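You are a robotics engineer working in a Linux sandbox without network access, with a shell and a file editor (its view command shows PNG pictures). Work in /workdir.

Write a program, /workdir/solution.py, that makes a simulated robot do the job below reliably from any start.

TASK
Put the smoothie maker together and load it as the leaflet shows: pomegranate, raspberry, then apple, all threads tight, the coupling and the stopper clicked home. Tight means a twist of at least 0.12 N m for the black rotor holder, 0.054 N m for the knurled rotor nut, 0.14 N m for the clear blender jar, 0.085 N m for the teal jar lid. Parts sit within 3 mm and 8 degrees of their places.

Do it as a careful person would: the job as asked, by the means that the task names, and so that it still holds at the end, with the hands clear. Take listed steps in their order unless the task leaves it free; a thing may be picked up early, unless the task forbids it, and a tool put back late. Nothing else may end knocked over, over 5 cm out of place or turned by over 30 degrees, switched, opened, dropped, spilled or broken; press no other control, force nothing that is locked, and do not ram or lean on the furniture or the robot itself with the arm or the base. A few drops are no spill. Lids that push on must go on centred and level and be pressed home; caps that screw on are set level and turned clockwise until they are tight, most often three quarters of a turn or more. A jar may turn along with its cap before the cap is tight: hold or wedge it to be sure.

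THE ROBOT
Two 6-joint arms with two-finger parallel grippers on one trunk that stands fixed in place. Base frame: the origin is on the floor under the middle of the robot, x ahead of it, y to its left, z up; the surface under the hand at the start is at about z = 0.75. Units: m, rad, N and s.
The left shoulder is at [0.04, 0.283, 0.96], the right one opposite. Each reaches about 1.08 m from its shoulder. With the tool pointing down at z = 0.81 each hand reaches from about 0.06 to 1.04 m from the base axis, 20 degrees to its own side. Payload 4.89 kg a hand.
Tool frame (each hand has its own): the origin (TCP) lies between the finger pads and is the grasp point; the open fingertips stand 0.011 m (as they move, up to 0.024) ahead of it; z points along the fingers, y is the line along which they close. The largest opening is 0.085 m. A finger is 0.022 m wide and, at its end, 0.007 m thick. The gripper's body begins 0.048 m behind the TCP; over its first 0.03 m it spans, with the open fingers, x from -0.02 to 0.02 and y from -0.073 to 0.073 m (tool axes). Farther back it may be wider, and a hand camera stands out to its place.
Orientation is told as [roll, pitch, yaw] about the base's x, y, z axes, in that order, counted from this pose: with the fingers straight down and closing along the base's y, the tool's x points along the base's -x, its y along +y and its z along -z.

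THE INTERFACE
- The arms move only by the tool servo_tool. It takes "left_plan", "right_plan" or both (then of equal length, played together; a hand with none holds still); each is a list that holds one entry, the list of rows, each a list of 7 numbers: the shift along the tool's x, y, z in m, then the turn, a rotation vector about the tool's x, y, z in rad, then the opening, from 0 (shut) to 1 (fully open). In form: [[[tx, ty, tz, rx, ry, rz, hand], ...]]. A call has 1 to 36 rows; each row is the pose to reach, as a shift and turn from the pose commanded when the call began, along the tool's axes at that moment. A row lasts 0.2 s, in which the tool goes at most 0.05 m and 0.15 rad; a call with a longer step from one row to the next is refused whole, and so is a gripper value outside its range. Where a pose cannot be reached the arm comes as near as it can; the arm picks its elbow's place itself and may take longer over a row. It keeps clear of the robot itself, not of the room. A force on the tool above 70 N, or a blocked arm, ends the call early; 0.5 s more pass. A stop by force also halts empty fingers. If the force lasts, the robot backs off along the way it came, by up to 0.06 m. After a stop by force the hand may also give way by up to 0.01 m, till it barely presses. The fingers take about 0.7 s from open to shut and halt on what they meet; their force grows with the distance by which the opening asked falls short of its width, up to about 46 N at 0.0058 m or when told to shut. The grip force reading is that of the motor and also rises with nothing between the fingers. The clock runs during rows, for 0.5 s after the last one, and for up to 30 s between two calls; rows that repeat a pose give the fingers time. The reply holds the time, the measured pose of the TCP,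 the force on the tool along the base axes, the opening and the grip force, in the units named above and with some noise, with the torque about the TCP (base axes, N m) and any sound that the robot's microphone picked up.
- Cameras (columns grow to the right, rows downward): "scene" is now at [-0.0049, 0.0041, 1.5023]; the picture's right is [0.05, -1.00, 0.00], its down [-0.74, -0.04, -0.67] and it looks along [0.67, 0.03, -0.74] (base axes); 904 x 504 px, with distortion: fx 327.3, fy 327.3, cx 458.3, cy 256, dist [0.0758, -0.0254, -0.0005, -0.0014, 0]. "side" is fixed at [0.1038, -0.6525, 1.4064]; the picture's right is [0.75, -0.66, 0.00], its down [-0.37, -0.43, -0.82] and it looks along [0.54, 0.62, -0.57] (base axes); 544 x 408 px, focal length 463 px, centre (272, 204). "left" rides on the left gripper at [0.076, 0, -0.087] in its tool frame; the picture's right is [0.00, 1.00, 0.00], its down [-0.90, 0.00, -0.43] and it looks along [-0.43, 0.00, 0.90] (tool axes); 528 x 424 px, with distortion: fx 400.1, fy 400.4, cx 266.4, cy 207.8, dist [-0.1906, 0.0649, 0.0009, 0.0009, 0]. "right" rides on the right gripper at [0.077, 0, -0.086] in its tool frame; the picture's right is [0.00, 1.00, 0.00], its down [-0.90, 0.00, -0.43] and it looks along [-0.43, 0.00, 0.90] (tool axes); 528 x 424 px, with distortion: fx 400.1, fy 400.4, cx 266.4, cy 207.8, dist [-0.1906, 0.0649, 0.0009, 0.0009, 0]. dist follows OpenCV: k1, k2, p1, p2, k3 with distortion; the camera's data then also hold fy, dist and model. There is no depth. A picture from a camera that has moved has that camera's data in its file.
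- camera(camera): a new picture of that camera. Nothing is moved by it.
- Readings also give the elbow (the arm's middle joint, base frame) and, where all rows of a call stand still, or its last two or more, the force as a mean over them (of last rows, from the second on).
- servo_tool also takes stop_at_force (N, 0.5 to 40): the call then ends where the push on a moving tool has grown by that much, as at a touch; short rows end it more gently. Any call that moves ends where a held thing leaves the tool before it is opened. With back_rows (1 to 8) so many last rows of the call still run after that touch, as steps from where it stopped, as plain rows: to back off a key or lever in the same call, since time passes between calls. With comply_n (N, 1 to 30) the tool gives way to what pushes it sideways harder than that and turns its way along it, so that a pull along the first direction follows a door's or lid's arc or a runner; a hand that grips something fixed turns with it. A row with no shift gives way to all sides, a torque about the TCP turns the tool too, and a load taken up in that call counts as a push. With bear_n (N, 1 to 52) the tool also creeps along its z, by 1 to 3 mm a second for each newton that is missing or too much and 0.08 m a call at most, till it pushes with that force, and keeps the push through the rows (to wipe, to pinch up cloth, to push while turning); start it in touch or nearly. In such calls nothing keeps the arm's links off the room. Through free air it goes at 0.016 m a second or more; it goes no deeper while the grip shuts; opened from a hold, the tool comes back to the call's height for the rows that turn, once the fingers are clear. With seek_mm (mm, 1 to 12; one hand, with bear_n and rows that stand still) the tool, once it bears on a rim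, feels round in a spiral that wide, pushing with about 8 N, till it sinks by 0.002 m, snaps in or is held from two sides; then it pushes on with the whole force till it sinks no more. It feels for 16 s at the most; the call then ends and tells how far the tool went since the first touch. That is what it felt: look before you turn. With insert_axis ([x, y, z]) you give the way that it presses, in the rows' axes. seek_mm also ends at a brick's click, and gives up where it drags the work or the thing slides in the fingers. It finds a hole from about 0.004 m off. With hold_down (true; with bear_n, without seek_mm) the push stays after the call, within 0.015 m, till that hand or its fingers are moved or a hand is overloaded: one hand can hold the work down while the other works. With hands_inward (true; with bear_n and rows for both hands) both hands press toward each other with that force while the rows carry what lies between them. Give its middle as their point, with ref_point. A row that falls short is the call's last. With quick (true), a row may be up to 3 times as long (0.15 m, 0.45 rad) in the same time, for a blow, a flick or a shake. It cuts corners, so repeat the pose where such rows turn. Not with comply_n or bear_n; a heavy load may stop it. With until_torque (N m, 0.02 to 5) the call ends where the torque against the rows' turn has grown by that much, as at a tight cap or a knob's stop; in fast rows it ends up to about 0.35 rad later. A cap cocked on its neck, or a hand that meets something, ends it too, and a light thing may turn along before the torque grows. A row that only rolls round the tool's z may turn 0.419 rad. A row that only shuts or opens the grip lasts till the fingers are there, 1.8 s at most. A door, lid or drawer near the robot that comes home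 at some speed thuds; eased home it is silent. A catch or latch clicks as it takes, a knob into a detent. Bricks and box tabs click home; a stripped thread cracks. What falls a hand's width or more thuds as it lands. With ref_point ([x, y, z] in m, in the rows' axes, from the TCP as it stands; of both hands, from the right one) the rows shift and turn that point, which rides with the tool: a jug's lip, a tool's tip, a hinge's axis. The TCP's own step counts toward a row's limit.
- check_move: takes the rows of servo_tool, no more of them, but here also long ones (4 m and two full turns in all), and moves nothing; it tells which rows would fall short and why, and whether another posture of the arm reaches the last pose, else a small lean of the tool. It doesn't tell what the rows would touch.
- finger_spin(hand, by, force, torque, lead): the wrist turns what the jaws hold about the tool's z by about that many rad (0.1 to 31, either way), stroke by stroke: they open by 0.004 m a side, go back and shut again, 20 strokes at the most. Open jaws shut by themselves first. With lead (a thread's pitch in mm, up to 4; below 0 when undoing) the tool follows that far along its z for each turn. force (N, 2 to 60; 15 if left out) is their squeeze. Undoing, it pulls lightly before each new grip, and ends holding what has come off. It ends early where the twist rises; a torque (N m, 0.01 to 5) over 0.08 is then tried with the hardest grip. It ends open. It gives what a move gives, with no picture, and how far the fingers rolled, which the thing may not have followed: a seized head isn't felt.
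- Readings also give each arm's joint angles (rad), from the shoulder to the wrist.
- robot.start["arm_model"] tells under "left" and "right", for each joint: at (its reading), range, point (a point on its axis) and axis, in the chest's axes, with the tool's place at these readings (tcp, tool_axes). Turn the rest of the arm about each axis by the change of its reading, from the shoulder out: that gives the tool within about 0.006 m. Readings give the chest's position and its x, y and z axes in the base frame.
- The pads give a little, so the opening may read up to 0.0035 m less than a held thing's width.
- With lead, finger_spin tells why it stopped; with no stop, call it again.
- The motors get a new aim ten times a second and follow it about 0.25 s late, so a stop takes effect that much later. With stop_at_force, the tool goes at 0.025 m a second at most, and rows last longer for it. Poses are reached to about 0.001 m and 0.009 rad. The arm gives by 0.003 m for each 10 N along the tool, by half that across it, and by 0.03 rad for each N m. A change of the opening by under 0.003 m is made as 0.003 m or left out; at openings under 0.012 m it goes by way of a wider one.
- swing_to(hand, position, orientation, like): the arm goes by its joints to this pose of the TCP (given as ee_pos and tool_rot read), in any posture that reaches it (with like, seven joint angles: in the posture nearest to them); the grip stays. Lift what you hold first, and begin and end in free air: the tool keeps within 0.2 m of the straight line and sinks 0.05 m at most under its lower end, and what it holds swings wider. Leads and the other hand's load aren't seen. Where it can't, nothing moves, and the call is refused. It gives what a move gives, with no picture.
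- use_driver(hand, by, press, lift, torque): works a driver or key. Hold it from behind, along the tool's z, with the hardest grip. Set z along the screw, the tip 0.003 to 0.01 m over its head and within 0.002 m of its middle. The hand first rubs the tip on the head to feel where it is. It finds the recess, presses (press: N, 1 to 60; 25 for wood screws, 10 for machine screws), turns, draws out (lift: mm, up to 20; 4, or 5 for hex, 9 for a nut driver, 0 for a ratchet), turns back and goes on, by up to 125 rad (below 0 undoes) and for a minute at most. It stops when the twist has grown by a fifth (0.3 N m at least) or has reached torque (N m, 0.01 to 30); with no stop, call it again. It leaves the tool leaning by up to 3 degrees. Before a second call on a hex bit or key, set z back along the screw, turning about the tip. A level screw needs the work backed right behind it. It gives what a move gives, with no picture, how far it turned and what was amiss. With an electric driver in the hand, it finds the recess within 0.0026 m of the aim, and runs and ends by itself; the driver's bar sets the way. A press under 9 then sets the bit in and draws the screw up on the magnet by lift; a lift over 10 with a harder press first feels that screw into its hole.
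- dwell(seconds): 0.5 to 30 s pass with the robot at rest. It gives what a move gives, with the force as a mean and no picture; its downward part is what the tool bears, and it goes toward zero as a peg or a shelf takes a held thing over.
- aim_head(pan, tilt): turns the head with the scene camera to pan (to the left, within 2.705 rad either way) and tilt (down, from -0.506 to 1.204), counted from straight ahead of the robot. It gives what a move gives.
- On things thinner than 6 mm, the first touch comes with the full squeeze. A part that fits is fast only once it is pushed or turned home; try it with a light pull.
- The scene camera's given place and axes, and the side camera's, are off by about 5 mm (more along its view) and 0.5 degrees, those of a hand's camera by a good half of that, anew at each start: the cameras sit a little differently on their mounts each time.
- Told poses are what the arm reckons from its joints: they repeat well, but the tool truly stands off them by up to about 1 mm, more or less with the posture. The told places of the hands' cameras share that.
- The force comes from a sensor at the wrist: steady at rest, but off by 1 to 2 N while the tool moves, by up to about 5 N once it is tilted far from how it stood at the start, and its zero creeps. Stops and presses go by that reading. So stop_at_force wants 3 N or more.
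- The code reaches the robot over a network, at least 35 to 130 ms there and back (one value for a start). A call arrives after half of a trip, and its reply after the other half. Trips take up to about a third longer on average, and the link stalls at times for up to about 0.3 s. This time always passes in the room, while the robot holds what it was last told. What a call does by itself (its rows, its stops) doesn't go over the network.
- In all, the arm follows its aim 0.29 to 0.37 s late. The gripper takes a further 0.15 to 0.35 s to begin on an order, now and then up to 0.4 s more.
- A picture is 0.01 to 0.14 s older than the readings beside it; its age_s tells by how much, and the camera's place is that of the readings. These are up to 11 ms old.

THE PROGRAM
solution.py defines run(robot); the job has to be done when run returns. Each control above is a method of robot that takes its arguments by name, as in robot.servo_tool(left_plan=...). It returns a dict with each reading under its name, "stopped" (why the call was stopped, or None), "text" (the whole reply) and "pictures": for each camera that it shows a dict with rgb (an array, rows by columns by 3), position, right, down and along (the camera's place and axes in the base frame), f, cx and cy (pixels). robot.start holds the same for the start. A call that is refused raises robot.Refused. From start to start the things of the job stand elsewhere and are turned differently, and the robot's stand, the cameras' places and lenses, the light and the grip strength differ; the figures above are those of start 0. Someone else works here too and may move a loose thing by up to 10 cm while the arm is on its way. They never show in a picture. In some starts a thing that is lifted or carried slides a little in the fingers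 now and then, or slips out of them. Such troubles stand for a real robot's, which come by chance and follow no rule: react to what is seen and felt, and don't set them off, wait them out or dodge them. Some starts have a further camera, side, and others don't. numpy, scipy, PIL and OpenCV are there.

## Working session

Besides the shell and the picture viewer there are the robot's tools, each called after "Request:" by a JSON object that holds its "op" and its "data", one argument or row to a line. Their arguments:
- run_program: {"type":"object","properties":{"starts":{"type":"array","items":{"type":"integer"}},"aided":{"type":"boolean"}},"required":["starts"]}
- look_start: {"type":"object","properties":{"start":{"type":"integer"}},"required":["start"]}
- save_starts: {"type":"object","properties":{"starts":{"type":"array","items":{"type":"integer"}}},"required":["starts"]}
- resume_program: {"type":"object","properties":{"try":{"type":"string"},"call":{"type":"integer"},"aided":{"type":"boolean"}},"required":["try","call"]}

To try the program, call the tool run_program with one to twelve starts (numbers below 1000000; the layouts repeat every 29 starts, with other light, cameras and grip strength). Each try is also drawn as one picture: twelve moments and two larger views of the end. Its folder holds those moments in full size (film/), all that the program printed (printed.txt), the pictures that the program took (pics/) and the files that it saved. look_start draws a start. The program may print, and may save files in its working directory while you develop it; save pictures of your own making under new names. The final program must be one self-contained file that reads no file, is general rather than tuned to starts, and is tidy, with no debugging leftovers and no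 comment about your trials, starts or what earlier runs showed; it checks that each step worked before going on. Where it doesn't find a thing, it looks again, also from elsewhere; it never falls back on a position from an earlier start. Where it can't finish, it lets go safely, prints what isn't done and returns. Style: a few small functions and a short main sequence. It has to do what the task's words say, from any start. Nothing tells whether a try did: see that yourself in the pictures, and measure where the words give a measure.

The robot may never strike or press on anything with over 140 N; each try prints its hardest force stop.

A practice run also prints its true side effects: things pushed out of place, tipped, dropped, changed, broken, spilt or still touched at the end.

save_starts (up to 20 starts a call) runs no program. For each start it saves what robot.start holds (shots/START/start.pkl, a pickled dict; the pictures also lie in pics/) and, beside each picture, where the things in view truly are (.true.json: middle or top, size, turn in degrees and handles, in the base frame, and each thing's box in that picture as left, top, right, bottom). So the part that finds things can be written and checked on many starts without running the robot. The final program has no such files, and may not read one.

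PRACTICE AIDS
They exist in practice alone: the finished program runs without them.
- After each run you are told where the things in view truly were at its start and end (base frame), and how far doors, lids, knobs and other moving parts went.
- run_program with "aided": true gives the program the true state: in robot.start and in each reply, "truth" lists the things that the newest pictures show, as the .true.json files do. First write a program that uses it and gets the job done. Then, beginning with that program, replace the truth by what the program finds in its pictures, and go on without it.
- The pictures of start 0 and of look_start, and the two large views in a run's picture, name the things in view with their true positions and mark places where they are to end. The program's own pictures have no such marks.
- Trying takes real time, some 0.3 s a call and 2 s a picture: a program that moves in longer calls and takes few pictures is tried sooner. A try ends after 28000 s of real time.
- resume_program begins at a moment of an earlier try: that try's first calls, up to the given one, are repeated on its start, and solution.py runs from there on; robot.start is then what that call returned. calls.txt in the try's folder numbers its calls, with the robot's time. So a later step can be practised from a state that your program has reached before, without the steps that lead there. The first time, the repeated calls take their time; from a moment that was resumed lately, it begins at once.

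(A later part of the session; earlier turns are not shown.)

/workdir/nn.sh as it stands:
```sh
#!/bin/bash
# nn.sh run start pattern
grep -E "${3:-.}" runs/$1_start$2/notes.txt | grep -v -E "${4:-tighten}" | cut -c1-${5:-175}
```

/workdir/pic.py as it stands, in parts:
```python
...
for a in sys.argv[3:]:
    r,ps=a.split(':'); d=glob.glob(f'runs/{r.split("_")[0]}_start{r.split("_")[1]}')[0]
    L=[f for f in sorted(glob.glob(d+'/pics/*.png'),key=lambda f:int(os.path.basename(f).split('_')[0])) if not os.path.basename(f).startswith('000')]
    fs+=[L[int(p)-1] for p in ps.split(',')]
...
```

Request:
{"op": "run_program", "data": {
  "starts": [1,2,4,6,10,12,14,23,24,28],
  "aided": true
}}

```text
start 1: the program ran to its end; ended at 1469 s after 800 calls; force stops 0; side effects: none; picture: runs/054_start1/film.png
truly, at the start (base frame, m): white motor base middle [0.821, -0.027, 0.788], turned 82.0 degrees; pink sealing ring middle [0.797, 0.192, 0.768], turned -91.0 degrees; steel rotor middle [0.888, 0.191, 0.771], turned -91.0 degrees; frozen pomegranate puck middle [0.706, -0.284, 0.763], turned 20.0 degrees; frozen raspberry puck middle [0.705, 0.049, 0.763], turned -45.0 degrees; frozen apple puck middle [0.82, -0.136, 0.77], turned 101.0 degrees; orange drive coupling middle [0.96, 0.212, 0.757], turned 146.0 degrees; black rotor holder middle [0.812, 0.081, 0.777], turned -87.0 degrees; knurled rotor nut middle [0.712, -0.086, 0.756], turned -50.0 degrees; clear blender jar middle [0.611, 0.026, 0.779], turned 151.0 degrees; teal jar lid middle [0.702, 0.143, 0.76], turned -101.0 degrees; white stopper middle [0.573, 0.169, 0.759], turned 163.0 degrees; small drying board middle [0.84, 0.192, 0.76], turned -91.0 degrees; red bottle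 cap middle [0.68, -0.345, 0.758], turned -90.0 degrees; pink bottle cap middle [0.68, -0.415, 0.758], turned -90.0 degrees; pink bottle cap middle [0.745, -0.345, 0.758], turned -90.0 degrees
truly, at the end (base frame, m): white motor base middle [0.82, -0.034, 0.788], turned 73.0 degrees; pink sealing ring middle [0.82, -0.034, 0.843], turned -45.0 degrees; steel rotor middle [0.82, -0.034, 0.859], turned -163.0 degrees; frozen pomegranate puck middle [0.821, -0.034, 0.89], turned 103.0 degrees; frozen raspberry puck middle [0.821, -0.037, 0.916], turned 14.0 degrees; frozen apple puck middle [0.819, -0.035, 0.942], turned 161.0 degrees; orange drive coupling middle [0.82, -0.034, 0.823], turned 109.0 degrees; black rotor holder middle [0.82, -0.034, 0.844], turned 147.0 degrees; knurled rotor nut middle [0.82, -0.034, 0.871], turned 45.0 degrees; clear blender jar middle [0.82, -0.034, 0.906], turned 57.0 degrees; teal jar lid middle [0.82, -0.034, 0.97], turned -142.0 degrees; white stopper middle [0.82, -0.034, 0.983], turned -150.0 degrees
The smoothie maker is put together and loaded.

start 2: the program ran to its end; ended at 2928 s after 1774 calls; force stops 0; side effects: none; picture: runs/054_start2/film.png
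truly, at the start (base frame, m): white motor base middle [0.831, -0.039, 0.788], turned -3.0 degrees; pink sealing ring middle [0.807, 0.236, 0.768], turned -101.0 degrees; steel rotor middle [0.897, 0.218, 0.771], turned -101.0 degrees; frozen pomegranate puck middle [0.6, -0.2, 0.763], turned -94.0 degrees; frozen raspberry puck middle [0.874, -0.26, 0.77], turned 104.0 degrees; frozen apple puck middle [0.885, 0.119, 0.763], turned 126.0 degrees; orange drive coupling middle [0.584, 0.007, 0.757], turned -179.0 degrees; black rotor holder middle [0.586, 0.232, 0.777], turned 103.0 degrees; knurled rotor nut middle [0.709, -0.046, 0.756], turned -34.0 degrees; clear blender jar middle [0.692, 0.095, 0.779], turned 150.0 degrees; teal jar lid middle [0.573, 0.11, 0.76], turned -99.0 degrees; white stopper middle [0.666, -0.061, 0.759], turned 89.0 degrees; red bottle cap middle [0.68, -0.345, 0.758], turned -90.0 degrees; pink bottle cap middle [0.745, -0.345, 0.758], turned -90.0 degrees; pink bottle cap middle [0.68, -0.415, 0.758], turned -90.0 degrees; pomegranate shot bottle middle [0.82, -0.345, 0.79], turned -90.0 degrees
truly, at the end (base frame, m): white motor base middle [0.83, -0.039, 0.788], turned -7.0 degrees; pink sealing ring middle [0.83, -0.039, 0.843], turned 155.0 degrees; steel rotor middle [0.83, -0.038, 0.859], turned -72.0 degrees; frozen pomegranate puck middle [0.832, -0.04, 0.89], turned -23.0 degrees; frozen raspberry puck middle [0.83, -0.036, 0.915], turned 170.0 degrees; frozen apple puck middle [0.833, -0.038, 0.941], turned 176.0 degrees; orange drive coupling middle [0.83, -0.039, 0.823], turned -127.0 degrees; black rotor holder middle [0.83, -0.039, 0.844], turned -50.0 degrees; knurled rotor nut middle [0.83, -0.039, 0.871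], turned 93.0 degrees; clear blender jar middle [0.83, -0.039, 0.906], turned 56.0 degrees; teal jar lid middle [0.83, -0.039, 0.97], turned -133.0 degrees; white stopper middle [0.83, -0.039, 0.983], turned 152.0 degrees
Trouble: the parts can't be laid out
Trouble: the parts can't be laid out
The smoothie maker is put together and loaded.

start 4: the program ran to its end; ended at 2288 s after 1395 calls; force stops 0; side effects: none; picture: runs/054_start4/film.png
truly, at the start (base frame, m): white motor base middle [0.841, 0.053, 0.788], turned -91.0 degrees; pink sealing ring middle [0.821, 0.327, 0.768], turned -106.0 degrees; steel rotor middle [0.909, 0.302, 0.771], turned -106.0 degrees; frozen pomegranate puck middle [0.831, -0.158, 0.763], turned -149.0 degrees; frozen raspberry puck middle [0.928, -0.157, 0.763], turned 10.0 degrees; frozen apple puck middle [0.626, 0.035, 0.763], turned 106.0 degrees; orange drive coupling middle [0.738, 0.036, 0.757], turned 87.0 degrees; black rotor holder middle [0.92, 0.178, 0.777], turned -96.0 degrees; knurled rotor nut middle [0.678, 0.113, 0.756], turned 8.0 degrees; clear blender jar middle [0.965, 0.054, 0.779], turned -110.0 degrees; teal jar lid middle [0.671, 0.213, 0.76], turned -75.0 degrees; white stopper middle [0.839, 0.151, 0.759], turned -133.0 degrees; yellow bottle cap middle [0.73, -0.385, 0.758], turned -90.0 degrees; pink bottle cap middle [0.73, -0.315, 0.758], turned -90.0 degrees; red bottle cap middle [0.795, -0.385, 0.758], turned -90.0 degrees; yellow bottle cap middle [0.795, -0.315, 0.758], turned -90.0 degrees
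truly, at the end (base frame, m): white motor base middle [0.831, 0.06, 0.788], turned -96.0 degrees; pink sealing ring middle [0.832, 0.06, 0.843], turned -25.0 degrees; steel rotor middle [0.832, 0.06, 0.859], turned -101.0 degrees; frozen pomegranate puck middle [0.829, 0.06, 0.89], turned -83.0 degrees; frozen raspberry puck middle [0.834, 0.06, 0.916], turned 91.0 degrees; frozen apple puck middle [0.834, 0.061, 0.942], turned 180.0 degrees; orange drive coupling middle [0.831, 0.06, 0.823], turned -150.0 degrees; black rotor holder middle [0.831, 0.06, 0.844], turned 140.0 degrees; knurled rotor nut middle [0.831, 0.06, 0.871], turned 63.0 degrees; clear blender jar middle [0.831, 0.06, 0.906], turned 4.0 degrees; teal jar lid middle [0.831, 0.06, 0.97], turned -98.0 degrees; white stopper middle [0.831, 0.06, 0.983], turned 91.0 degrees
Trouble: the parts can't be laid out
Trouble: the coupling has slid in the fingers
Trouble: the raspberry is not in the grip
The smoothie maker is put together and loaded.

start 6: the program ran to its end; ended at 1658 s after 921 calls; force stops 0; side effects: none; picture: runs/054_start6/film.png
truly, at the start (base frame, m): white motor base middle [0.776, 0.021, 0.788], turned -91.0 degrees; pink sealing ring middle [0.797, 0.256, 0.768], turned -91.0 degrees; steel rotor middle [0.888, 0.255, 0.771], turned -91.0 degrees; frozen pomegranate puck middle [0.639, -0.045, 0.763], turned -29.0 degrees; frozen raspberry puck middle [0.896, -0.188, 0.768], turned -77.0 degrees; frozen apple puck middle [0.874, -0.107, 0.77], turned 168.0 degrees; orange drive coupling middle [0.989, 0.274, 0.757], turned -61.0 degrees; black rotor holder middle [0.879, 0.157, 0.777], turned 0.0 degrees; knurled rotor nut middle [0.608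, -0.158, 0.756], turned 59.0 degrees; clear blender jar middle [0.584, 0.261, 0.779], turned 37.0 degrees; teal jar lid middle [0.6, 0.042, 0.76], turned 107.0 degrees; white stopper middle [0.898, -0.03, 0.759], turned 91.0 degrees; red bottle cap middle [0.68, -0.295, 0.758], turned -90.0 degrees; long white plate middle [0.8, -0.136, 0.753], turned -91.0 degrees; pink bottle cap middle [0.745, -0.295, 0.758], turned -90.0 degrees; pink bottle cap middle [0.68, -0.365, 0.758], turned -90.0 degrees
truly, at the end (base frame, m): white motor base middle [0.776, 0.021, 0.788], turned -92.0 degrees; pink sealing ring middle [0.776, 0.021, 0.843], turned -61.0 degrees; steel rotor middle [0.776, 0.021, 0.859], turned -15.0 degrees; frozen pomegranate puck middle [0.779, 0.021, 0.89], turned 42.0 degrees; frozen raspberry puck middle [0.773, 0.022, 0.916], turned -20.0 degrees; frozen apple puck middle [0.774, 0.02, 0.942], turned -35.0 degrees; orange drive coupling middle [0.776, 0.021, 0.823], turned -8.0 degrees; black rotor holder middle [0.776, 0.021, 0.844], turned 172.0 degrees; knurled rotor nut middle [0.776, 0.021, 0.871], turned 121.0 degrees; clear blender jar middle [0.776, 0.021, 0.906], turned 175.0 degrees; teal jar lid middle [0.776, 0.021, 0.97], turned 89.0 degrees; white stopper middle [0.776, 0.021, 0.983], turned 145.0 degrees
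Trouble: the right hand was stopped: stopped in row 7 (right hand): the held thing left the tool; the commanded pose is now the measured one
Trouble: the apple has slid in the fingers
The smoothie maker is put together and loaded.

start 10: the program ran to its end; ended at 1608 s after 827 calls; force stops 0; side effects: none; picture: runs/054_start10/film.png
truly, at the start (base frame, m): white motor base middle [0.69, -0.096, 0.788], turned 85.0 degrees; pink sealing ring middle [0.725, 0.152, 0.768], turned -80.0 degrees; steel rotor middle [0.814, 0.169, 0.771], turned -80.0 degrees; frozen pomegranate puck middle [0.863, -0.117, 0.763], turned 121.0 degrees; frozen raspberry puck middle [0.551, -0.027, 0.763], turned -135.0 degrees; frozen apple puck middle [0.51, -0.165, 0.763], turned 28.0 degrees; orange drive coupling middle [0.594, 0.192, 0.757], turned 88.0 degrees; black rotor holder middle [0.826, 0.002, 0.777], turned 14.0 degrees; knurled rotor nut middle [0.575, 0.141, 0.756], turned 90.0 degrees; clear blender jar middle [0.94, 0.134, 0.779], turned -62.0 degrees; teal jar lid middle [0.68, 0.017, 0.76], turned -83.0 degrees; white stopper middle [0.584, -0.257, 0.759], turned -13.0 degrees; pomegranate shot bottle middle [0.77, -0.395, 0.79], turned -90.0 degrees; pink bottle cap middle [0.695, -0.395, 0.758], turned -90.0 degrees; red bottle cap middle [0.63, -0.395, 0.758], turned -90.0 degrees; apple shot bottle middle [0.77, -0.465, 0.79], turned -90.0 degrees
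truly, at the end (base frame, m): white motor base middle [0.69, -0.096, 0.788], turned 84.0 degrees; pink sealing ring middle [0.69, -0.096, 0.843], turned -16.0 degrees; steel rotor middle [0.691, -0.095, 0.859], turned -25.0 degrees; frozen pomegranate puck middle [0.689, -0.093, 0.89], turned 176.0 degrees; frozen raspberry puck middle [0.69, -0.096, 0.915], turned -92.0 degrees; frozen apple puck middle [0.693, -0.094, 0.941], turned 84.0 degrees; orange drive coupling middle [0.69, -0.096, 0.823], turned 140.0 degrees; black rotor holder middle [0.69, -0.096, 0.844], turned -107.0 degrees; knurled rotor nut middle [0.69, -0.096, 0.871], turned 117.0 degrees; clear blender jar middle [0.69, -0.096, 0.906], turned 85.0 degrees; teal jar lid middle [0.69, -0.096, 0.97], turned -108.0 degrees; white stopper middle [0.69, -0.096, 0.983], turned 62.0 degrees
Trouble: the lid is not where it was
The smoothie maker is put together and loaded.

start 12: the program ran to its end; ended at 1552 s after 821 calls; force stops 0; side effects: none; picture: runs/054_start12/film.png
truly, at the start (base frame, m): white motor base middle [0.801, -0.088, 0.788], turned -103.0 degrees; pink sealing ring middle [0.784, 0.139, 0.768], turned -92.0 degrees; steel rotor middle [0.875, 0.135, 0.771], turned -92.0 degrees; frozen pomegranate puck middle [0.689, -0.322, 0.763], turned -134.0 degrees; frozen raspberry puck middle [0.808, -0.23, 0.77], turned -32.0 degrees; frozen apple puck middle [0.921, -0.066, 0.763], turned -105.0 degrees; orange drive coupling middle [0.69, 0.121, 0.757], turned -78.0 degrees; black rotor holder middle [0.643, -0.091, 0.777], turned 55.0 degrees; knurled rotor nut middle [0.68, 0.221, 0.756], turned -89.0 degrees; clear blender jar middle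 [1.021, 0.13, 0.779], turned -109.0 degrees; teal jar lid middle [0.593, 0.168, 0.76], turned 41.0 degrees; white stopper middle [0.685, 0.012, 0.759], turned -163.0 degrees; red bottle cap middle [0.68, -0.395, 0.758], turned -90.0 degrees; pink bottle cap middle [0.68, -0.465, 0.758], turned -90.0 degrees; pink bottle cap middle [0.745, -0.395, 0.758], turned -90.0 degrees; yellow bottle cap middle [0.745, -0.465, 0.758], turned -90.0 degrees
truly, at the end (base frame, m): white motor base middle [0.798, -0.088, 0.788], turned -109.0 degrees; pink sealing ring middle [0.798, -0.089, 0.843], turned -126.0 degrees; steel rotor middle [0.798, -0.088, 0.859], turned -92.0 degrees; frozen pomegranate puck middle [0.796, -0.087, 0.89], turned -63.0 degrees; frozen raspberry puck middle [0.798, -0.09, 0.915], turned 49.0 degrees; frozen apple puck middle [0.796, -0.086, 0.941], turned -28.0 degrees; orange drive coupling middle [0.798, -0.088, 0.823], turned -46.0 degrees; black rotor holder middle [0.798, -0.088, 0.844], turned -73.0 degrees; knurled rotor nut middle [0.798, -0.088, 0.871], turned -49.0 degrees; clear blender jar middle [0.798, -0.088, 0.906], turned 42.0 degrees; teal jar lid middle [0.798, -0.088, 0.97], turned 1.0 degrees; white stopper middle [0.798, -0.088, 0.983], turned -105.0 degrees
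Trouble: the right hand was stopped: stopped in row 5 (right hand): the held thing left the tool; the commanded pose is now the measured one
The smoothie maker is put together and loaded.

start 14: the program ran to its end; ended at 1509 s after 826 calls; force stops 0; side effects: none; picture: runs/054_start14/film.png
truly, at the start (base frame, m): white motor base middle [0.766, -0.16, 0.788], turned -89.0 degrees; pink sealing ring middle [0.75, 0.093, 0.768], turned -92.0 degrees; steel rotor middle [0.841, 0.09, 0.771], turned -92.0 degrees; frozen pomegranate puck middle [0.611, -0.107, 0.763], turned 156.0 degrees; frozen raspberry puck middle [0.792, -0.358, 0.77], turned -88.0 degrees; frozen apple puck middle [0.871, -0.113, 0.763], turned -54.0 degrees; orange drive coupling middle [0.674, -0.105, 0.757], turned -101.0 degrees; black rotor holder middle [0.792, -0.013, 0.777], turned -88.0 degrees; knurled rotor nut middle [1.037, 0.043, 0.756], turned 80.0 degrees; clear blender jar middle [0.89, -0.031, 0.811], turned -88.0 degrees; teal jar lid middle [0.825, 0.198, 0.76], turned 79.0 degrees; white stopper middle [0.584, -0.028, 0.759], turned 173.0 degrees; small drying board middle [0.793, 0.092, 0.76], turned -92.0 degrees; red bottle cap middle [0.68, -0.445, 0.758], turned -90.0 degrees; pink bottle cap middle [0.68, -0.515, 0.758], turned -90.0 degrees; pink bottle cap middle [0.745, -0.445, 0.758], turned -90.0 degrees
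truly, at the end (base frame, m): white motor base middle [0.766, -0.162, 0.788], turned -89.0 degrees; pink sealing ring middle [0.766, -0.163, 0.843], turned -81.0 degrees; steel rotor middle [0.765, -0.162, 0.859], turned -82.0 degrees; frozen pomegranate puck middle [0.764, -0.161, 0.89], turned -134.0 degrees; frozen raspberry puck middle [0.768, -0.162, 0.916], turned -19.0 degrees; frozen apple puck middle [0.767, -0.16, 0.941], turned -2.0 degrees; orange drive coupling middle [0.766, -0.162, 0.823], turned -89.0 degrees; black rotor holder middle [0.766, -0.162, 0.844], turned 148.0 degrees; knurled rotor nut middle [0.766, -0.162, 0.871], turned 130.0 degrees; clear blender jar middle [0.766, -0.162, 0.906], turned 133.0 degrees; teal jar lid middle [0.766, -0.162, 0.97], turned 23.0 degrees; white stopper middle [0.766, -0.162, 0.983], turned -134.0 degrees
The smoothie maker is put together and loaded.

start 23: the program ran to its end; ended at 1475 s after 828 calls; force stops 0; side effects: none; picture: runs/054_start23/film.png
truly, at the start (base frame, m): white motor base middle [0.806, -0.001, 0.788], turned -70.0 degrees; pink sealing ring middle [0.83, 0.249, 0.768], turned -91.0 degrees; steel rotor middle [0.921, 0.247, 0.771], turned -91.0 degrees; frozen pomegranate puck middle [0.684, 0.083, 0.763], turned 94.0 degrees; frozen raspberry puck middle [0.929, -0.005, 0.763], turned 100.0 degrees; frozen apple puck middle [0.655, -0.138, 0.763], turned -105.0 degrees; orange drive coupling middle [0.911, 0.112, 0.757], turned -20.0 degrees; black rotor holder middle [0.832, 0.129, 0.777], turned -45.0 degrees; knurled rotor nut middle [0.823, -0.246, 0.756], turned -92.0 degrees; clear blender jar middle [1.07, 0.251, 0.779], turned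 60.0 degrees; teal jar lid middle [0.648, 0.267, 0.76], turned -122.0 degrees; white stopper middle [0.74, 0.142, 0.759], turned 104.0 degrees; red bottle cap middle [0.73, -0.295, 0.758], turned -90.0 degrees; pink bottle cap middle [0.73, -0.365, 0.758], turned -90.0 degrees; pink bottle cap middle [0.795, -0.295, 0.758], turned -90.0 degrees; yellow bottle cap middle [0.795, -0.365, 0.758], turned -90.0 degrees
truly, at the end (base frame, m): white motor base middle [0.8, 0.0, 0.788], turned -75.0 degrees; pink sealing ring middle [0.8, 0.0, 0.843], turned -51.0 degrees; steel rotor middle [0.8, 0.0, 0.859], turned 63.0 degrees; frozen pomegranate puck middle [0.801, 0.002, 0.89], turned 145.0 degrees; frozen raspberry puck middle [0.8, -0.002, 0.915], turned -178.0 degrees; frozen apple puck middle [0.798, -0.001, 0.941], turned -53.0 degrees; orange drive coupling middle [0.8, 0.0, 0.823], turned 71.0 degrees; black rotor holder middle [0.8, 0.0, 0.844], turned -176.0 degrees; knurled rotor nut middle [0.8, 0.0, 0.871], turned -17.0 degrees; clear blender jar middle [0.8, 0.0, 0.906], turned 83.0 degrees; teal jar lid middle [0.8, 0.0, 0.97], turned -165.0 degrees; white stopper middle [0.8, 0.0, 0.983], turned 158.0 degrees
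The smoothie maker is put together and loaded.

start 24: the program ran to its end; ended at 1494 s after 824 calls; force stops 0; side effects: none; picture: runs/054_start24/film.png
truly, at the start (base frame, m): white motor base middle [0.82, -0.009, 0.788], turned -95.0 degrees; pink sealing ring middle [0.767, 0.221, 0.768], turned -103.0 degrees; steel rotor middle [0.855, 0.2, 0.771], turned -103.0 degrees; frozen pomegranate puck middle [0.592, -0.106, 0.763], turned -113.0 degrees; frozen raspberry puck middle [0.848, 0.11, 0.763], turned -88.0 degrees; frozen apple puck middle [0.649, -0.021, 0.763], turned -99.0 degrees; orange drive coupling middle [0.969, 0.231, 0.757], turned 153.0 degrees; black rotor holder middle [0.967, 0.297, 0.777], turned -14.0 degrees; knurled rotor nut middle [0.723, -0.005, 0.756], turned -29.0 degrees; clear blender jar middle [0.635, 0.233, 0.779], turned 95.0 degrees; teal jar lid middle [0.653, 0.089, 0.76], turned 169.0 degrees; white stopper middle [0.713, -0.063, 0.759], turned -90.0 degrees; red bottle cap middle [0.68, -0.295, 0.758], turned -90.0 degrees; pink bottle cap middle [0.68, -0.365, 0.758], turned -90.0 degrees; pink bottle cap middle [0.745, -0.295, 0.758], turned -90.0 degrees; pomegranate shot bottle middle [0.82, -0.295, 0.79], turned -90.0 degrees
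truly, at the end (base frame, m): white motor base middle [0.805, -0.016, 0.788], turned -97.0 degrees; pink sealing ring middle [0.805, -0.016, 0.843], turned 175.0 degrees; steel rotor middle [0.805, -0.016, 0.859], turned -64.0 degrees; frozen pomegranate puck middle [0.806, -0.018, 0.889], turned -43.0 degrees; frozen raspberry puck middle [0.806, -0.014, 0.915], turned -49.0 degrees; frozen apple puck middle [0.804, -0.015, 0.941], turned -46.0 degrees; orange drive coupling middle [0.805, -0.016, 0.823], turned -173.0 degrees; black rotor holder middle [0.805, -0.016, 0.844], turned 172.0 degrees; knurled rotor nut middle [0.805, -0.016, 0.871], turned -34.0 degrees; clear blender jar middle [0.805, -0.016, 0.906], turned 64.0 degrees; teal jar lid middle [0.805, -0.016, 0.97], turned 129.0 degrees; white stopper middle [0.805, -0.016, 0.983], turned 47.0 degrees
The smoothie maker is put together and loaded.

start 28: the program ran to its end; ended at 2912 s after 1747 calls; force stops 0; side effects: none; picture: runs/054_start28/film.png
truly, at the start (base frame, m): white motor base middle [0.856, -0.047, 0.788], turned -35.0 degrees; pink sealing ring middle [0.8, 0.21, 0.768], turned -95.0 degrees; steel rotor middle [0.891, 0.203, 0.771], turned -95.0 degrees; frozen pomegranate puck middle [0.83, -0.279, 0.763], turned 25.0 degrees; frozen raspberry puck middle [0.651, -0.261, 0.763], turned -175.0 degrees; frozen apple puck middle [0.661, -0.176, 0.767], turned 77.0 degrees; orange drive coupling middle [0.606, -0.065, 0.757], turned -45.0 degrees; black rotor holder middle [0.67, 0.207, 0.777], turned -137.0 degrees; knurled rotor nut middle [0.619, -0.119, 0.756], turned 75.0 degrees; clear blender jar middle [0.657, 0.052, 0.779], turned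 -74.0 degrees; teal jar lid middle [0.827, 0.101, 0.76], turned -73.0 degrees; white stopper middle [0.72, -0.07, 0.759], turned 106.0 degrees; red bottle cap middle [0.68, -0.345, 0.758], turned -90.0 degrees; pink bottle cap middle [0.68, -0.415, 0.758], turned -90.0 degrees; pink bottle cap middle [0.745, -0.345, 0.758], turned -90.0 degrees; pomegranate shot bottle middle [0.82, -0.345, 0.79], turned -90.0 degrees
truly, at the end (base frame, m): white motor base middle [0.823, -0.062, 0.788], turned -36.0 degrees; pink sealing ring middle [0.823, -0.062, 0.843], turned -116.0 degrees; steel rotor middle [0.823, -0.062, 0.859], turned -64.0 degrees; frozen pomegranate puck middle [0.823, -0.06, 0.89], turned 101.0 degrees; frozen raspberry puck middle [0.825, -0.06, 0.915], turned -88.0 degrees; frozen apple puck middle [0.823, -0.062, 0.941], turned 154.0 degrees; orange drive coupling middle [0.823, -0.062, 0.823], turned 6.0 degrees; black rotor holder middle [0.823, -0.062, 0.844], turned 69.0 degrees; knurled rotor nut middle [0.823, -0.062, 0.871], turned 134.0 degrees; clear blender jar middle [0.823, -0.062, 0.906], turned 46.0 degrees; teal jar lid middle [0.823, -0.062, 0.97], turned -123.0 degrees; white stopper middle [0.823, -0.062, 0.983], turned -93.0 degrees
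Trouble: the parts can't be laid out
Trouble: the parts can't be laid out
The smoothie maker is put together and loaded.
```

```bash
cd /workdir; for s in 1 2 4 6 10 12 14 23 24 28; do echo == $s; ./nn.sh 054 $s "MOVED|TROUBLE|weight|drawn|level|pinch|  down|probe ring" "survey" 128 | grep -v "MOVED.*last seen None"; done
```

```text
== 1
[76 t186 p25] weight [-3.5,-0.1,-3.8]
[80 t192 p25] drawn [-12.8,-6.6,0.0] [0.8169,-0.0301,0.788]
[346 t641 p62] probe ring -0.0002 -0.0004 [-1.0,-0.7,6.5] 
[352 t653 p62] probe ring -0.0002 -0.0004 [-0.9,-0.5,6.4] 
== 2
[76 t185 p25] weight [-3.6,-3.9,-4.2]
[80 t190 p25] drawn [-17.4,-8.6,0.0] [0.8286,-0.0406,0.788]
[202 t434 p46] MOVED coupling [-21.0,-16.0,0.0] tilt 0 last seen 201 at [0.563, -0.009, 0.757]
[203 t436 p47] MOVED coupling [-19.0,-14.0,0.0] tilt 0 last seen 202 at [0.544, -0.023, 0.757]
[204 t436 p47] MOVED coupling [-27.0,-20.0,0.0] tilt 0 last seen 203 at [0.517, -0.043, 0.757]
[351 t665 p62] probe ring 0.0095 0.0083 [-0.8,-2.4,5.4] 
[353 t666 p63] level 0.51 [-1.0,0.0,-0.0] 14 e[-0.1,-0.4,-7.0]
[364 t682 p64]   pinch 0.0064 [1.1,-0.0,-0.6] [6.8,1.8,0.1] 13
[370 t687 p65]   down 0.0064 [0.4,-0.0,-0.8] [5.5,1.2,-0.3] 12
[396 t731 p65] probe ring -0.0003 -0.0005 [-0.9,-0.2,6.7] 
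[406 t747 p65] probe ring -0.0004 -0.0005 [-1.2,-0.1,7.3] 
[1093 t1884 p167] TROUBLE the parts can't be laid out ['work', 'mount', 'fetch', 'make_room']
[1628 t2667 p275] TROUBLE the parts can't be laid out ['work', 'mount', 'fetch', 'make_room']
== 4
[80 t189 p25] weight [-2.7,0.2,-4.0]
[84 t194 p25] drawn [-19.4,9.1,0.0] [0.8382,0.0538,0.788]
[505 t767 p105] TROUBLE the parts can't be laid out ['work', 'work0', 'make_room']
[560 t867 p124] weight [-2.5,2.8,-2.4]
[564 t872 p124] drawn [-16.6,7.8,0.0] [0.8341,0.056,0.788]
[694 t1094 p149] TROUBLE the coupling has slid in the fingers ['work', 'mount', 'set_on']
[756 t1207 p169] weight [-4.4,3.2,-1.6]
[760 t1212 p169] drawn [-12.3,5.8,0.0] [0.8267,0.059,0.788]
[899 t1418 p184] probe ring 0.0003 0.0002 [-0.6,0.6,5.3] 
[909 t1434 p184] probe ring 0.0003 0.0001 [-0.3,0.3,6.4] 
[1171 t1920 p208] TROUBLE the raspberry is not in the grip ['work', 'mount', 'fetch', 'take']
== 6
[354 t640 p61] probe ring 0.0012 0.0010 [-1.3,0.4,5.8] 
[360 t652 p61] probe ring 0.0011 0.0008 [-1.5,0.6,7.4] 
[641 t1189 p86] TROUBLE the right hand was stopped: stopped in row 7 (right hand): the held thing left the tool; the commanded p
[733 t1346 p113] TROUBLE the apple has slid in the fingers ['work', 'mount', 'set_on']
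== 10
[319 t648 p53] probe ring -0.0005 -0.0007 [-0.8,-0.1,6.5] 
[325 t660 p53] probe ring -0.0006 -0.0008 [-0.4,0.1,6.0] 
[671 t1313 p88] MOVED lid [-49.0,-10.0,0.0] tilt 0 last seen 670 at [0.631, 0.007, 0.76]
[672 t1315 p89] MOVED lid [-8.0,-2.0,0.0] tilt 0 last seen 671 at [0.623, 0.005, 0.76]
[673 t1315 p89] MOVED lid [-25.0,-5.0,0.0] tilt 0 last seen 672 at [0.598, 0.0, 0.76]
[677 t1323 p90] TROUBLE the lid is not where it was ['work', 'mount', 'fetch', 'close_in', 'locate']
== 12
[321 t624 p57] probe ring 0.0001 -0.0001 [-1.5,0.0,7.0] 
[331 t640 p57] probe ring -0.0001 -0.0003 [-1.6,-0.8,5.2] 
[348 t665 p60] TROUBLE the right hand was stopped: stopped in row 5 (right hand): the held thing left the tool; the commanded po
== 14
[371 t679 p65] probe ring 0.0002 0.0001 [-0.1,0.0,7.0] 
[381 t695 p65] probe ring 0.0000 -0.0002 [-0.5,-0.3,5.7] 
== 23
[76 t174 p25] weight [-4.2,-0.8,-3.0]
[80 t180 p25] drawn [-12.4,-7.0,0.0] [0.7984,-0.0028,0.788]
[322 t612 p56] probe ring 0.0108 0.0072 [-0.5,0.4,5.5] 
[324 t614 p57] level 0.52 [-0.5,0.866,-0.0] 9 e[-0.2,0.2,-5.0]
[335 t627 p58]   pinch 0.0 [0.5,0.8,0.0] [-0.2,-0.7,0.8] 0
[343 t634 p59]   down 0.0 [0.1,0.4,-0.9] [-0.1,-1.1,0.7] 0
[369 t672 p59] probe ring 0.0006 0.0003 [-0.9,-0.3,6.1] 
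[379 t688 p59] probe ring 0.0007 0.0005 [-0.3,-1.2,6.2] 
== 24
[76 t180 p25] weight [-1.9,-2.3,-2.3]
[80 t187 p25] drawn [-19.9,-10.7,0.0] [0.8046,-0.0175,0.788]
[358 t648 p64] probe ring 0.0003 0.0002 [-1.4,-0.9,6.3] 
[368 t664 p64] probe ring 0.0004 0.0003 [-1.7,-0.8,6.5] 
== 28
[76 t183 p25] weight [-7.2,-1.3,-2.5]
[80 t188 p25] drawn [-31.7,-14.9,0.0] [0.8512,-0.0485,0.788]
[500 t787 p105] TROUBLE the parts can't be laid out ['work', 'work0', 'make_room']
[553 t887 p124] weight [-3.9,-0.6,-5.3]
[557 t892 p124] drawn [-29.5,-13.8,0.0] [0.8464,-0.0506,0.788]
[977 t1485 p204] TROUBLE the parts can't be laid out ['work', 'work0', 'make_room']
[1029 t1583 p223] weight [-5.6,-1.0,-0.3]
[1033 t1589 p223] drawn [-23.9,-11.2,0.0] [0.8214,-0.0629,0.788]
[1306 t2064 p260] probe ring -0.0003 -0.0005 [-1.3,-0.8,6.3] 
[1316 t2081 p260] probe ring -0.0002 -0.0003 [-0.7,-0.6,5.8] 
```

```bash
cd /workdir; for s in 2 4 28; do echo == $s; ./nn.sh 054 $s "hover|gripped| put |TROUBLE|locate" "survey" 128 | awk '{print $4,$5,$6,$7,$8,$9,$10,$11,$12,$13,$14,$15}' | head -42 | tail -22; done
```

```text
== 2
hover jar left m 4 tilt 0.580 score 0.48 [1.2,-0.6,0.0] e[1.4,-1.1,0.4] 
gripped jar 0.0588 [0.0,-0.4,0.6]        
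put jar [0.7,-0.0,-0.5]         
locate coupling was 0.63 near 0.85 far 0.85 e[1.8,-0.4,0.0] moved [1.2,-0.3,0.0] 
hover coupling right m 4 tilt 0.000 score 0.00 [-0.3,8.1,0.0] e[41.5,37.7,0.0] 
locate coupling was 0.63 near 0.00 far 0.80 e[1.9,-0.5,0.0] moved [-66.9,-50.1,0.0] 
hover coupling right m 4 tilt 0.000 score 0.77 [-0.6,-0.6,0.0] e[1.3,-1.1,0.0] 
gripped coupling 0.0164 [0.4,0.1,0.8]        
locate base was 0.77 near 0.85 far 0.85 e[1.8,-0.3,0.0] moved [1.2,0.3,0.0] 
locate holder was 0.62 near 0.80 far 0.80 e[2.2,0.2,0.5] moved [2.1,-0.6,0.0] 
hover holder right m 4 tilt 0.000 score 0.61 [-0.3,0.0,0.0] e[1.9,0.2,0.5] 
gripped holder 0.0588 [0.1,0.3,1.1]        
locate coupling was 0.63 near 0.80 far 0.80 e[1.9,-0.2,0.0] moved [0.6,0.6,0.0] 
locate ring was 0.48 near 0.53 far 0.53 e[1.6,-0.8,0.5] moved [1.5,-1.8,0.0] 
hover ring right m 4 tilt 0.000 score 0.46 [-0.3,0.3,0.0] e[1.3,-0.5,0.5] 
gripped ring 0.006 [-0.6,-0.5,0.1]        
locate holder was 0.62 near 0.59 far 0.59 e[-3.1,3.1,-0.5] moved [-2.4,3.6,0.0] 
locate rotor was 0.40 near 0.51 far 0.51 e[2.0,0.1,0.0] moved [1.4,-0.2,0.0] 
hover rotor right m 4 tilt 0.000 score 0.45 [0.3,-0.0,0.0] e[2.3,0.1,0.0] 
gripped rotor 0.0264 [-0.9,-0.1,-0.2]        
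locate ring was 0.48 near 0.25 far 0.25 e[1.3,0.3,0.0] moved [-0.9,0.6,0.0] 
locate nut was 0.47 near 0.78 far 0.78 e[2.1,-0.9,0.0] moved [0.9,-1.5,0.0] 
== 4
hover coupling right m 4 tilt 0.000 score 0.80 [0.0,-0.0,0.0] e[-0.9,0.4,0.0] 
gripped coupling 0.0169 [0.3,0.2,-0.3]        
put coupling [0.1,-0.1,-0.4]         
locate coupling was 0.66 near 0.85 far 0.85 e[-0.7,0.5,0.0] moved [-0.9,-0.3,0.0] 
hover coupling right m 4 tilt 0.000 score 0.79 [0.0,0.3,0.0] e[-0.7,0.8,0.0] 
gripped coupling 0.0169 [-0.6,-0.6,0.4]        
put coupling [0.0,0.4,0.4]         
locate coupling was 0.66 near 0.85 far 0.85 e[-1.0,0.7,0.0] moved [-0.9,0.3,0.0] 
hover coupling right m 4 tilt 0.000 score 0.80 [0.0,-0.0,0.0] e[-1.0,0.7,0.0] 
gripped coupling 0.0169 [0.2,0.5,1.0]        
put coupling [-0.2,0.3,0.8]         
locate coupling was 0.66 near 0.85 far 0.85 e[-0.5,0.4,0.0] moved [-0.3,-0.9,0.0] 
hover coupling right m 4 tilt 0.000 score 0.80 [-0.3,0.3,0.0] e[-0.8,0.7,0.0] 
gripped coupling 0.0166 [-0.3,0.0,0.4]        
put coupling [-0.4,0.1,0.5]         
locate coupling was 0.66 near 0.85 far 0.85 e[-1.3,0.2,0.0] moved [-0.9,-0.0,0.0] 
hover coupling right m 4 tilt 0.000 score 0.81 [0.3,0.3,0.0] e[-1.0,0.5,0.0] 
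gripped coupling 0.0166 [0.1,0.1,0.3]        
put coupling [0.3,0.2,0.2]         
locate coupling was 0.66 near 0.85 far 0.85 e[-1.5,0.0,0.0] moved [-0.9,-0.3,0.0] 
hover coupling right m 4 tilt 0.000 score 0.80 [0.0,0.3,0.0] e[-1.5,0.3,0.0] 
gripped coupling 0.0158 [-0.9,0.1,0.2]        
== 28
hover coupling right m 4 tilt 0.000 score 0.76 [0.0,0.0,0.0] e[1.0,1.3,0.0] 
gripped coupling 0.0172 [-0.1,-0.1,0.7]        
put coupling [0.4,0.1,0.3]         
locate coupling was 0.63 near 0.85 far 0.85 e[0.0,1.0,0.0] moved [0.6,0.0,0.0] 
hover coupling right m 4 tilt 0.000 score 0.77 [-0.3,0.0,0.0] e[-0.3,1.0,0.0] 
gripped coupling 0.0163 [-0.3,0.1,0.2]        
put coupling [-0.6,0.2,0.0]         
locate coupling was 0.63 near 0.85 far 0.85 e[0.2,1.1,0.0] moved [0.9,0.0,0.0] 
hover coupling right m 4 tilt 0.000 score 0.78 [-0.3,0.6,0.0] e[-0.1,1.7,0.0] 
gripped coupling 0.0163 [-0.4,0.1,0.2]        
put coupling [-0.1,0.1,0.3]         
locate coupling was 0.63 near 0.85 far 0.85 e[0.5,1.2,0.0] moved [0.6,0.3,0.0] 
hover coupling right m 4 tilt 0.000 score 0.79 [0.3,-0.3,0.0] e[0.8,0.9,0.0] 
gripped coupling 0.0163 [0.3,0.2,0.5]        
put coupling [0.5,0.8,0.5]         
locate coupling was 0.63 near 0.85 far 0.85 e[0.0,0.9,0.0] moved [0.6,-0.0,0.0] 
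hover coupling right m 4 tilt 0.000 score 0.78 [0.3,0.0,0.0] e[0.3,0.9,0.0] 
gripped coupling 0.0163 [-0.1,-0.6,0.6]        
put coupling [-0.5,0.3,0.5]         
locate coupling was 0.63 near 0.85 far 0.85 e[-0.2,1.4,0.0] moved [0.3,0.3,0.0] 
hover coupling right m 4 tilt 0.000 score 0.78 [0.6,-0.3,0.0] e[0.4,1.1,0.0] 
gripped coupling 0.0163 [0.1,-0.9,-0.4]        
```

```bash
cd /workdir; sed -n '73,80p' runs/054_start28/log.txt | cut -c1-200; for s in 0 1 3 6 7 9 10 12; do ./nn.sh 045 $s "locate.*moved \[-?[0-9]{2}|locate.*moved \[[^,]*,-?[0-9]{2}" x 130 | sed "s/^/$s /"; done; echo; ./nn.sh 054 6 "." "again|survey" 140 | grep -A7 "^\[63[0-9]" | head -14; echo; ./nn.sh 054 12 "." "again|survey" 140 | grep -B3 -A5 "TROUBLE"; echo; ./nn.sh 054 4 "." "again|survey" 140 | grep -B4 -A3 "TROUBLE the rasp"
```

```text
73 servo_ stop_at_force=6 t179.8 n17 g85 R [0.8567,-0.0461,0.8291] [0.0,-0.003,1.742] F[-0.4,0.1,0.3] T[-0.01,-0.04,0.02] w0.0852 
74 servo_  t181.9 n1 g0 R [0.8548,-0.0466,0.831] [0.0,0.002,1.742] F[-11.0,-2.2,4.9] T[-0.06,-0.21,-0.01] w0.074 
75 camera camera=right 
76 servo_  t183.0 n1 g0 R [0.855,-0.0466,0.8311] [0.003,0.002,1.742] F[-7.2,-1.3,-2.5] T[-0.02,-0.15,-0.02] w0.074 
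77 servo_ stop_at_force=8 t184.4 n12 g0 R [0.8509,-0.0486,0.8311] [0.001,0.002,1.742] F[-8.0,-3.3,0.3] T[0.05,0.02,-0.03] w0.074 ["stopped in row 4 (right hand): the force on the tool changed by as mu
78 servo_ stop_at_force=4 t185.6 n3 g0 R [0.8512,-0.0485,0.8311] [0.0,0.002,1.742] F[-9.1,-1.9,1.5] T[-0.01,-0.2,-0.04] w0.074 ["stopped in row 3 (right hand): the force on the tool changed by as much
79 servo_  t186.9 n1 g85 R [0.8525,-0.0478,0.8307] [0.002,0.002,1.742] F[-0.5,0.3,0.5] T[-0.05,-0.06,0.01] w0.0852 
80 servo_  t188.3 n3 g85 R [0.8516,-0.0488,0.8812] [0.002,0.002,1.742] F[-0.2,0.2,0.4] T[-0.03,-0.02,-0.01] w0.0852 

[630 t1172 p84] locate raspberry was 0.72 near 0.90 far 0.90 e[-1.2,0.4,0.0] moved [-1.5,-1.5,0.0]
[634 t1176 p85] hover raspberry right m 4 tilt 0.000 score 0.77 [0.3,-0.6,0.0] e[-0.9,-0.2,0.0]
[637 t1184 p85] gripped raspberry 0.0456 [0.5,0.1,0.1]
[641 t1189 p86] >> ['heard: thud', 'stopped in row 7 (right hand): the held thing left the tool; the commanded pose is now the measured one'
[641 t1189 p86] TROUBLE the right hand was stopped: stopped in row 7 (right hand): the held thing left the tool; the commanded pose is now t
[685 t1262 p102] sought raspberry 0.71 False [0.653,-0.1359,0.763] e[0.0,2.1,0.0] 180
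[685 t1262 p102] DONE None
[688 t1282 p103] locate raspberry was 0.72 near 0.90 far 0.90 e[-0.9,0.3,0.0] moved [-0.9,-1.8,0.0]
[692 t1287 p104] hover raspberry right m 4 tilt 0.000 score 0.68 [0.0,-0.9,0.0] e[-0.9,-0.6,0.0]
[695 t1294 p104] gripped raspberry 0.046 [0.5,-0.4,0.8]

[341 t654 p59] hover rotor right m 4 tilt 0.000 score 0.30 [0.0,0.9,0.0] e[-1.3,1.8,0.0]
[344 t660 p59] gripped rotor 0.0283 [-0.5,0.2,0.5]
[348 t665 p60] >> ['heard: thud', 'stopped in row 5 (right hand): the held thing left the tool; the commanded pose is now the measured one']
[348 t665 p60] TROUBLE the right hand was stopped: stopped in row 5 (right hand): the held thing left the tool; the commanded pose is now th
[392 t739 p76] sought rotor 0.31 False [0.6224,0.0244,0.755] e[-0.6,-0.6,0.0] 180
[392 t739 p76] DONE None
[395 t768 p77] locate rotor was 0.36 near 0.56 far 0.56 e[-1.1,0.9,0.0] moved [-0.5,1.5,0.0]
[399 t774 p78] hover rotor right m 4 tilt 0.000 score 0.47 [0.9,-0.3,0.0] e[-0.2,0.6,0.0]
[402 t780 p78] gripped rotor 0.0264 [0.1,-0.4,0.1]

[1161 t1902 p206] DONE pomegranate
[1164 t1908 p207] locate raspberry was 0.69 near 0.90 far 0.90 e[-0.1,-0.4,0.0] moved [0.6,-1.2,0.0]
[1168 t1913 p208] hover raspberry left m 4 tilt 0.000 score 0.77 [-0.6,-0.9,0.0] e[-0.7,-1.3,0.0]
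[1171 t1920 p208] gripped raspberry 0.0 [0.3,0.4,-0.0]
[1171 t1920 p208] TROUBLE the raspberry is not in the grip ['work', 'mount', 'fetch', 'take']
[1215 t1995 p224] sought raspberry 0.63 False [0.5348,-0.0983,0.763] e[-0.2,1.7,0.0] 0
[1215 t1995 p224] DONE None
[1219 t2019 p225] locate raspberry was 0.69 near 0.89 far 0.89 e[0.7,-1.0,0.0] moved [0.9,-2.7,0.0]
```

```bash
cd /workdir; python3 - <<'E'
import re,glob,collections
D=collections.defaultdict(list);T=collections.defaultdict(list);P=collections.defaultdict(list);H=collections.defaultdict(list)
for f in sorted(glob.glob('runs/054_*/notes.txt')):
    cur=None
    for l in open(f):
        w=l.split()[3:]
        if not w: continue
        if w[0]=='set': cur=w[1]; D[cur].append(w[4][2:])
        elif w[0]=='bear': D[cur][-1]+='>'+w[2][2:]
        elif w[0]=='seek': D[cur][-1]+=f'|{w[1][0]}:'+w[3][2:]
        elif w[0]=='tight': T[cur].append(w[1][-16:])
        elif w[0]=='probe': P[w[1]].append('%.1f'%(float(w[3])*1000)+('s' if 'snap' in l else ''))
        elif w[0]=='check': P[w[1]].append(w[2])
        elif w[0]=='held': H[w[2]].append(w[1])
for k in D: print(k,' '.join(D[k]) if k not in('pomegranate','raspberry','apple') else '');print('   P',' '.join(P[k])); print('   H',' '.join(x for x in H[k] if float(x)>1.5)); k in T and print('   T',' '.join(T[k]))
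E
```

```text
coupling 0740>0740|2:0718 0747>0743|2:0702 0741>0741|2:0714 0755>0747|2:0705 0745>0740|2:0660 0748>0747|2:0722 0743>0745|2:0705 0761>0761|2:0707 0740>0740|2:0714 0744>0742|2:0710
   P 0.2s -0.2s 0.4s 0.6s 0.7 1.1s 1.2s 0.6s 1.1s 2.2s 1.9
   H 3.0 5.1 5.1
holder 0689>0689 0731>0730|2:0687 0692>0692 0728>0727|2:0688 0694>0694 0692>0692 0703>0702 0693>0691 0691>0691 0707>0697
   P 0.1 0.2 0.3 0.4 0.0 0.9 1.0 0.4 0.7 1.5
   H 
   T 7,0.1767,0.2067] 3,0.1833,0.1933] 7,0.1867,0.1967] 3,0.2033,0.2233] 3,0.1933,0.1933] 3,0.1933,0.1733] 16,0.18,0.2,0.2] ,0.18,0.19,0.21] 6,0.18,0.19,0.2] 7,0.1967,0.1967]
ring 1025 1025 1030 1034 1030 1043 1033 1036 1031 1045
   P -0.4 -0.4 -0.7 -0.8 -0.1 -0.3 0.1 -0.2 8.3 -0.5 -0.5 7.2 0.3 0.5 0.2 0.3 -0.5 -0.3 0.2 0.1 1.0 0.8
   H 2.2 2.2 2.2 4.5
rotor 1041>1041 1206>1204|2:1042 1210>1210|2:1043 1213>1213|2:1043 1043>1043 1050>1050 1206>1206|2:1041 1211>1211|2:1042 1041>1041 1044>1044
   P 0.53 0.44 0.60 0.45 0.60 0.47 0.58 0.56 0.63 0.53
   H 2.8 3.2
nut 1194>1194 1192>1192 1195>1195 1212>1212|2:1191 1214>1214|2:1196 1196>1196 1199>1198 1197>1197 1195>1194 1196>1196
   P 0.1 -0.5 -0.1 0.2 -0.2 0.4 0.6 -0.1 0.5 0.1
   H 
   T 3,0.0633,0.0933] 7,0.07,0.08,0.1] 6,0.07,0.08,0.1] ,0.08,0.07,0.12] 3,0.1133,0.1033] 3,0.0933,0.0933] 7,0.0867,0.0867] 7,0.0767,0.0967] [0.09,0.08,0.09] [0.07,0.09,0.08]
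jar 1049>1048|2:1022 1010>1011 1017>1017 1012>1012 1017>1017 1015>1015 1015>1015 1012>1012 1014>1014 1018>1018
   P -0.4 -0.9 -0.3 0.0 -0.5 0.4 0.4 -0.5 0.5 1.1
   H 5.8 3.0
   T 7,0.1967,0.2167] [0.19,0.2,0.19] [0.2233,0.4233] 7,0.1967,0.2067] 3,0.2133,0.5833] [0.21,0.22,0.32] 14,0.2,0.21,0.5] [0.09,0.21,0.37] 3,0.2133,0.2333] 6,0.19,0.2,0.19]
pomegranate 
   P 0.82 0.84 0.83 0.84 0.82 0.81 0.83 0.81 0.83 0.79
   H 
raspberry 
   P 0.89 0.89 0.88 0.89 0.88 0.88 0.89 0.88 0.88 0.89
   H 
apple 
   P 0.76 0.75 0.72 0.73 0.73 0.76 0.75 0.77 0.72 0.75
   H 32.0 9.1
lid 2144>2144 2170>2170|2:2140 2146>2147 2169>2169|2:2145 2144>2144 2146>2146 2145>2145 2173>2172|2:2143 2171>2146 2149>2149
   P -0.2 -0.1 -0.3 0.0 -0.3 0.6 0.7 -0.3 0.4 1.0
   H 
   T 3,0.1233,0.1633] ,0.12,0.13,0.13] 3,0.1233,0.1433] 3,0.1233,0.1433] 7,0.1367,0.1367] 3,0.1233,0.1433] ,0.12,0.12,0.15] 3,0.1333,0.1433] 3,0.1233,0.1333] 7,0.1367,0.1267]
stopper 2295>2244 2305>2305|2:2248 2248>2248 2305>2305|2:2250 2296>2245 2290>2247 2303>2302|2:2246 2300>2295|2:2248 2250>2249 2250>2250
   P -0.3s -0.3s -0.2s 0.0s -0.4s 0.4s 0.4s -0.2s 0.3s 1.0s
   H 
```

```bash
cd /workdir; cat > crop.py <<'E'
import sys,glob,os,json,cv2,numpy as np
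# crop.py half scale cols RUN_START:p[@x,y] ...
half,scale,cols=int(sys.argv[1]),float(sys.argv[2]),int(sys.argv[3]); T=[]
for a in sys.argv[4:]:
    r,p=a.split(':'); x,y=264,200
    if '@' in p: p,c=p.split('@'); x,y=map(int,c.split(','))
    d=glob.glob(f'runs/{r.split("_")[0]}_start{r.split("_")[1]}')[0]
    L=[f for f in sorted(glob.glob(d+'/pics/*.png'),key=lambda f:int(os.path.basename(f).split('_')[0])) if not os.path.basename(f).startswith('000')]
    im=cv2.getRectSubPix(cv2.imread(L[int(p)-1]),(2*half,2*half),(x,y)); im=cv2.resize(im,None,fx=scale,fy=scale,interpolation=cv2.INTER_CUBIC)
    cv2.putText(im,a,(2,12),0,0.4,(0,255,255),1); T.append(im)
T+=[T[0]*0]*(-len(T)%cols)
cv2.imwrite('v/a.png',np.vstack([np.hstack(T[i:i+cols]) for i in range(0,len(T),cols)]))
E
./nn.sh 054 12 "hover|locate" x 40 | grep -E "rotor|coupl|nut|lid|stopper" | tr '\n' ';'; echo;  ./nn.sh 054 6 "hover rasp|check rasp" x 120; ./nn.sh 054 12 "check rotor" x 120; python3 crop.py 55 2.4 4 054_12:59@264,255 054_12:78@264,255 054_12:58@264,150 054_12:77@264,150 054_6:85@264,240 054_6:104@264,240 054_6:84@264,150 054_6:103@264,150
```

```text
[92 t218 p27] locate rotor was 0.36 near;[96 t224 p28] hover rotor left m 4 tilt ;[182 t405 p43] locate coupling was 0.61 ;[186 t410 p44] hover coupling right m 4 ;[238 t491 p51] locate coupling was 0.61 ;[337 t648 p58] locate rotor was 0.36 nea;[341 t654 p59] hover rotor right m 4 til;[395 t768 p77] locate rotor was 0.36 nea;[399 t774 p78] hover rotor right m 4 til;[431 t820 p83] locate nut was 0.51 near ;[435 t826 p84] hover nut right m 4 tilt ;[721 t1380 p111] locate lid was 0.65 nea;[725 t1384 p112] hover lid right m 4 til;[784 t1496 p116] locate stopper was 0.64;[788 t1501 p117] hover stopper right m 4;[797 t1515 p119] locate lid was 0.65 nea;
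[119 t262 p32] hover raspberry right m 4 tilt 0.000 score 0.76 [0.3,3.0,0.0] e[-0.9,2.8,-5.0]
[634 t1176 p85] hover raspberry right m 4 tilt 0.000 score 0.77 [0.3,-0.6,0.0] e[-0.9,-0.2,0.0]
[692 t1287 p104] hover raspberry right m 4 tilt 0.000 score 0.68 [0.0,-0.9,0.0] e[-0.9,-0.6,0.0]
[715 t1319 p108] check raspberry 0.89 [-2.4,1.2,0.0] e[1.0,-0.9,0.0] 180
[428 t815 p82] check rotor 0.60 [-0.6,0.9,0.0] e[-0.8,0.3,0.0] 180
```

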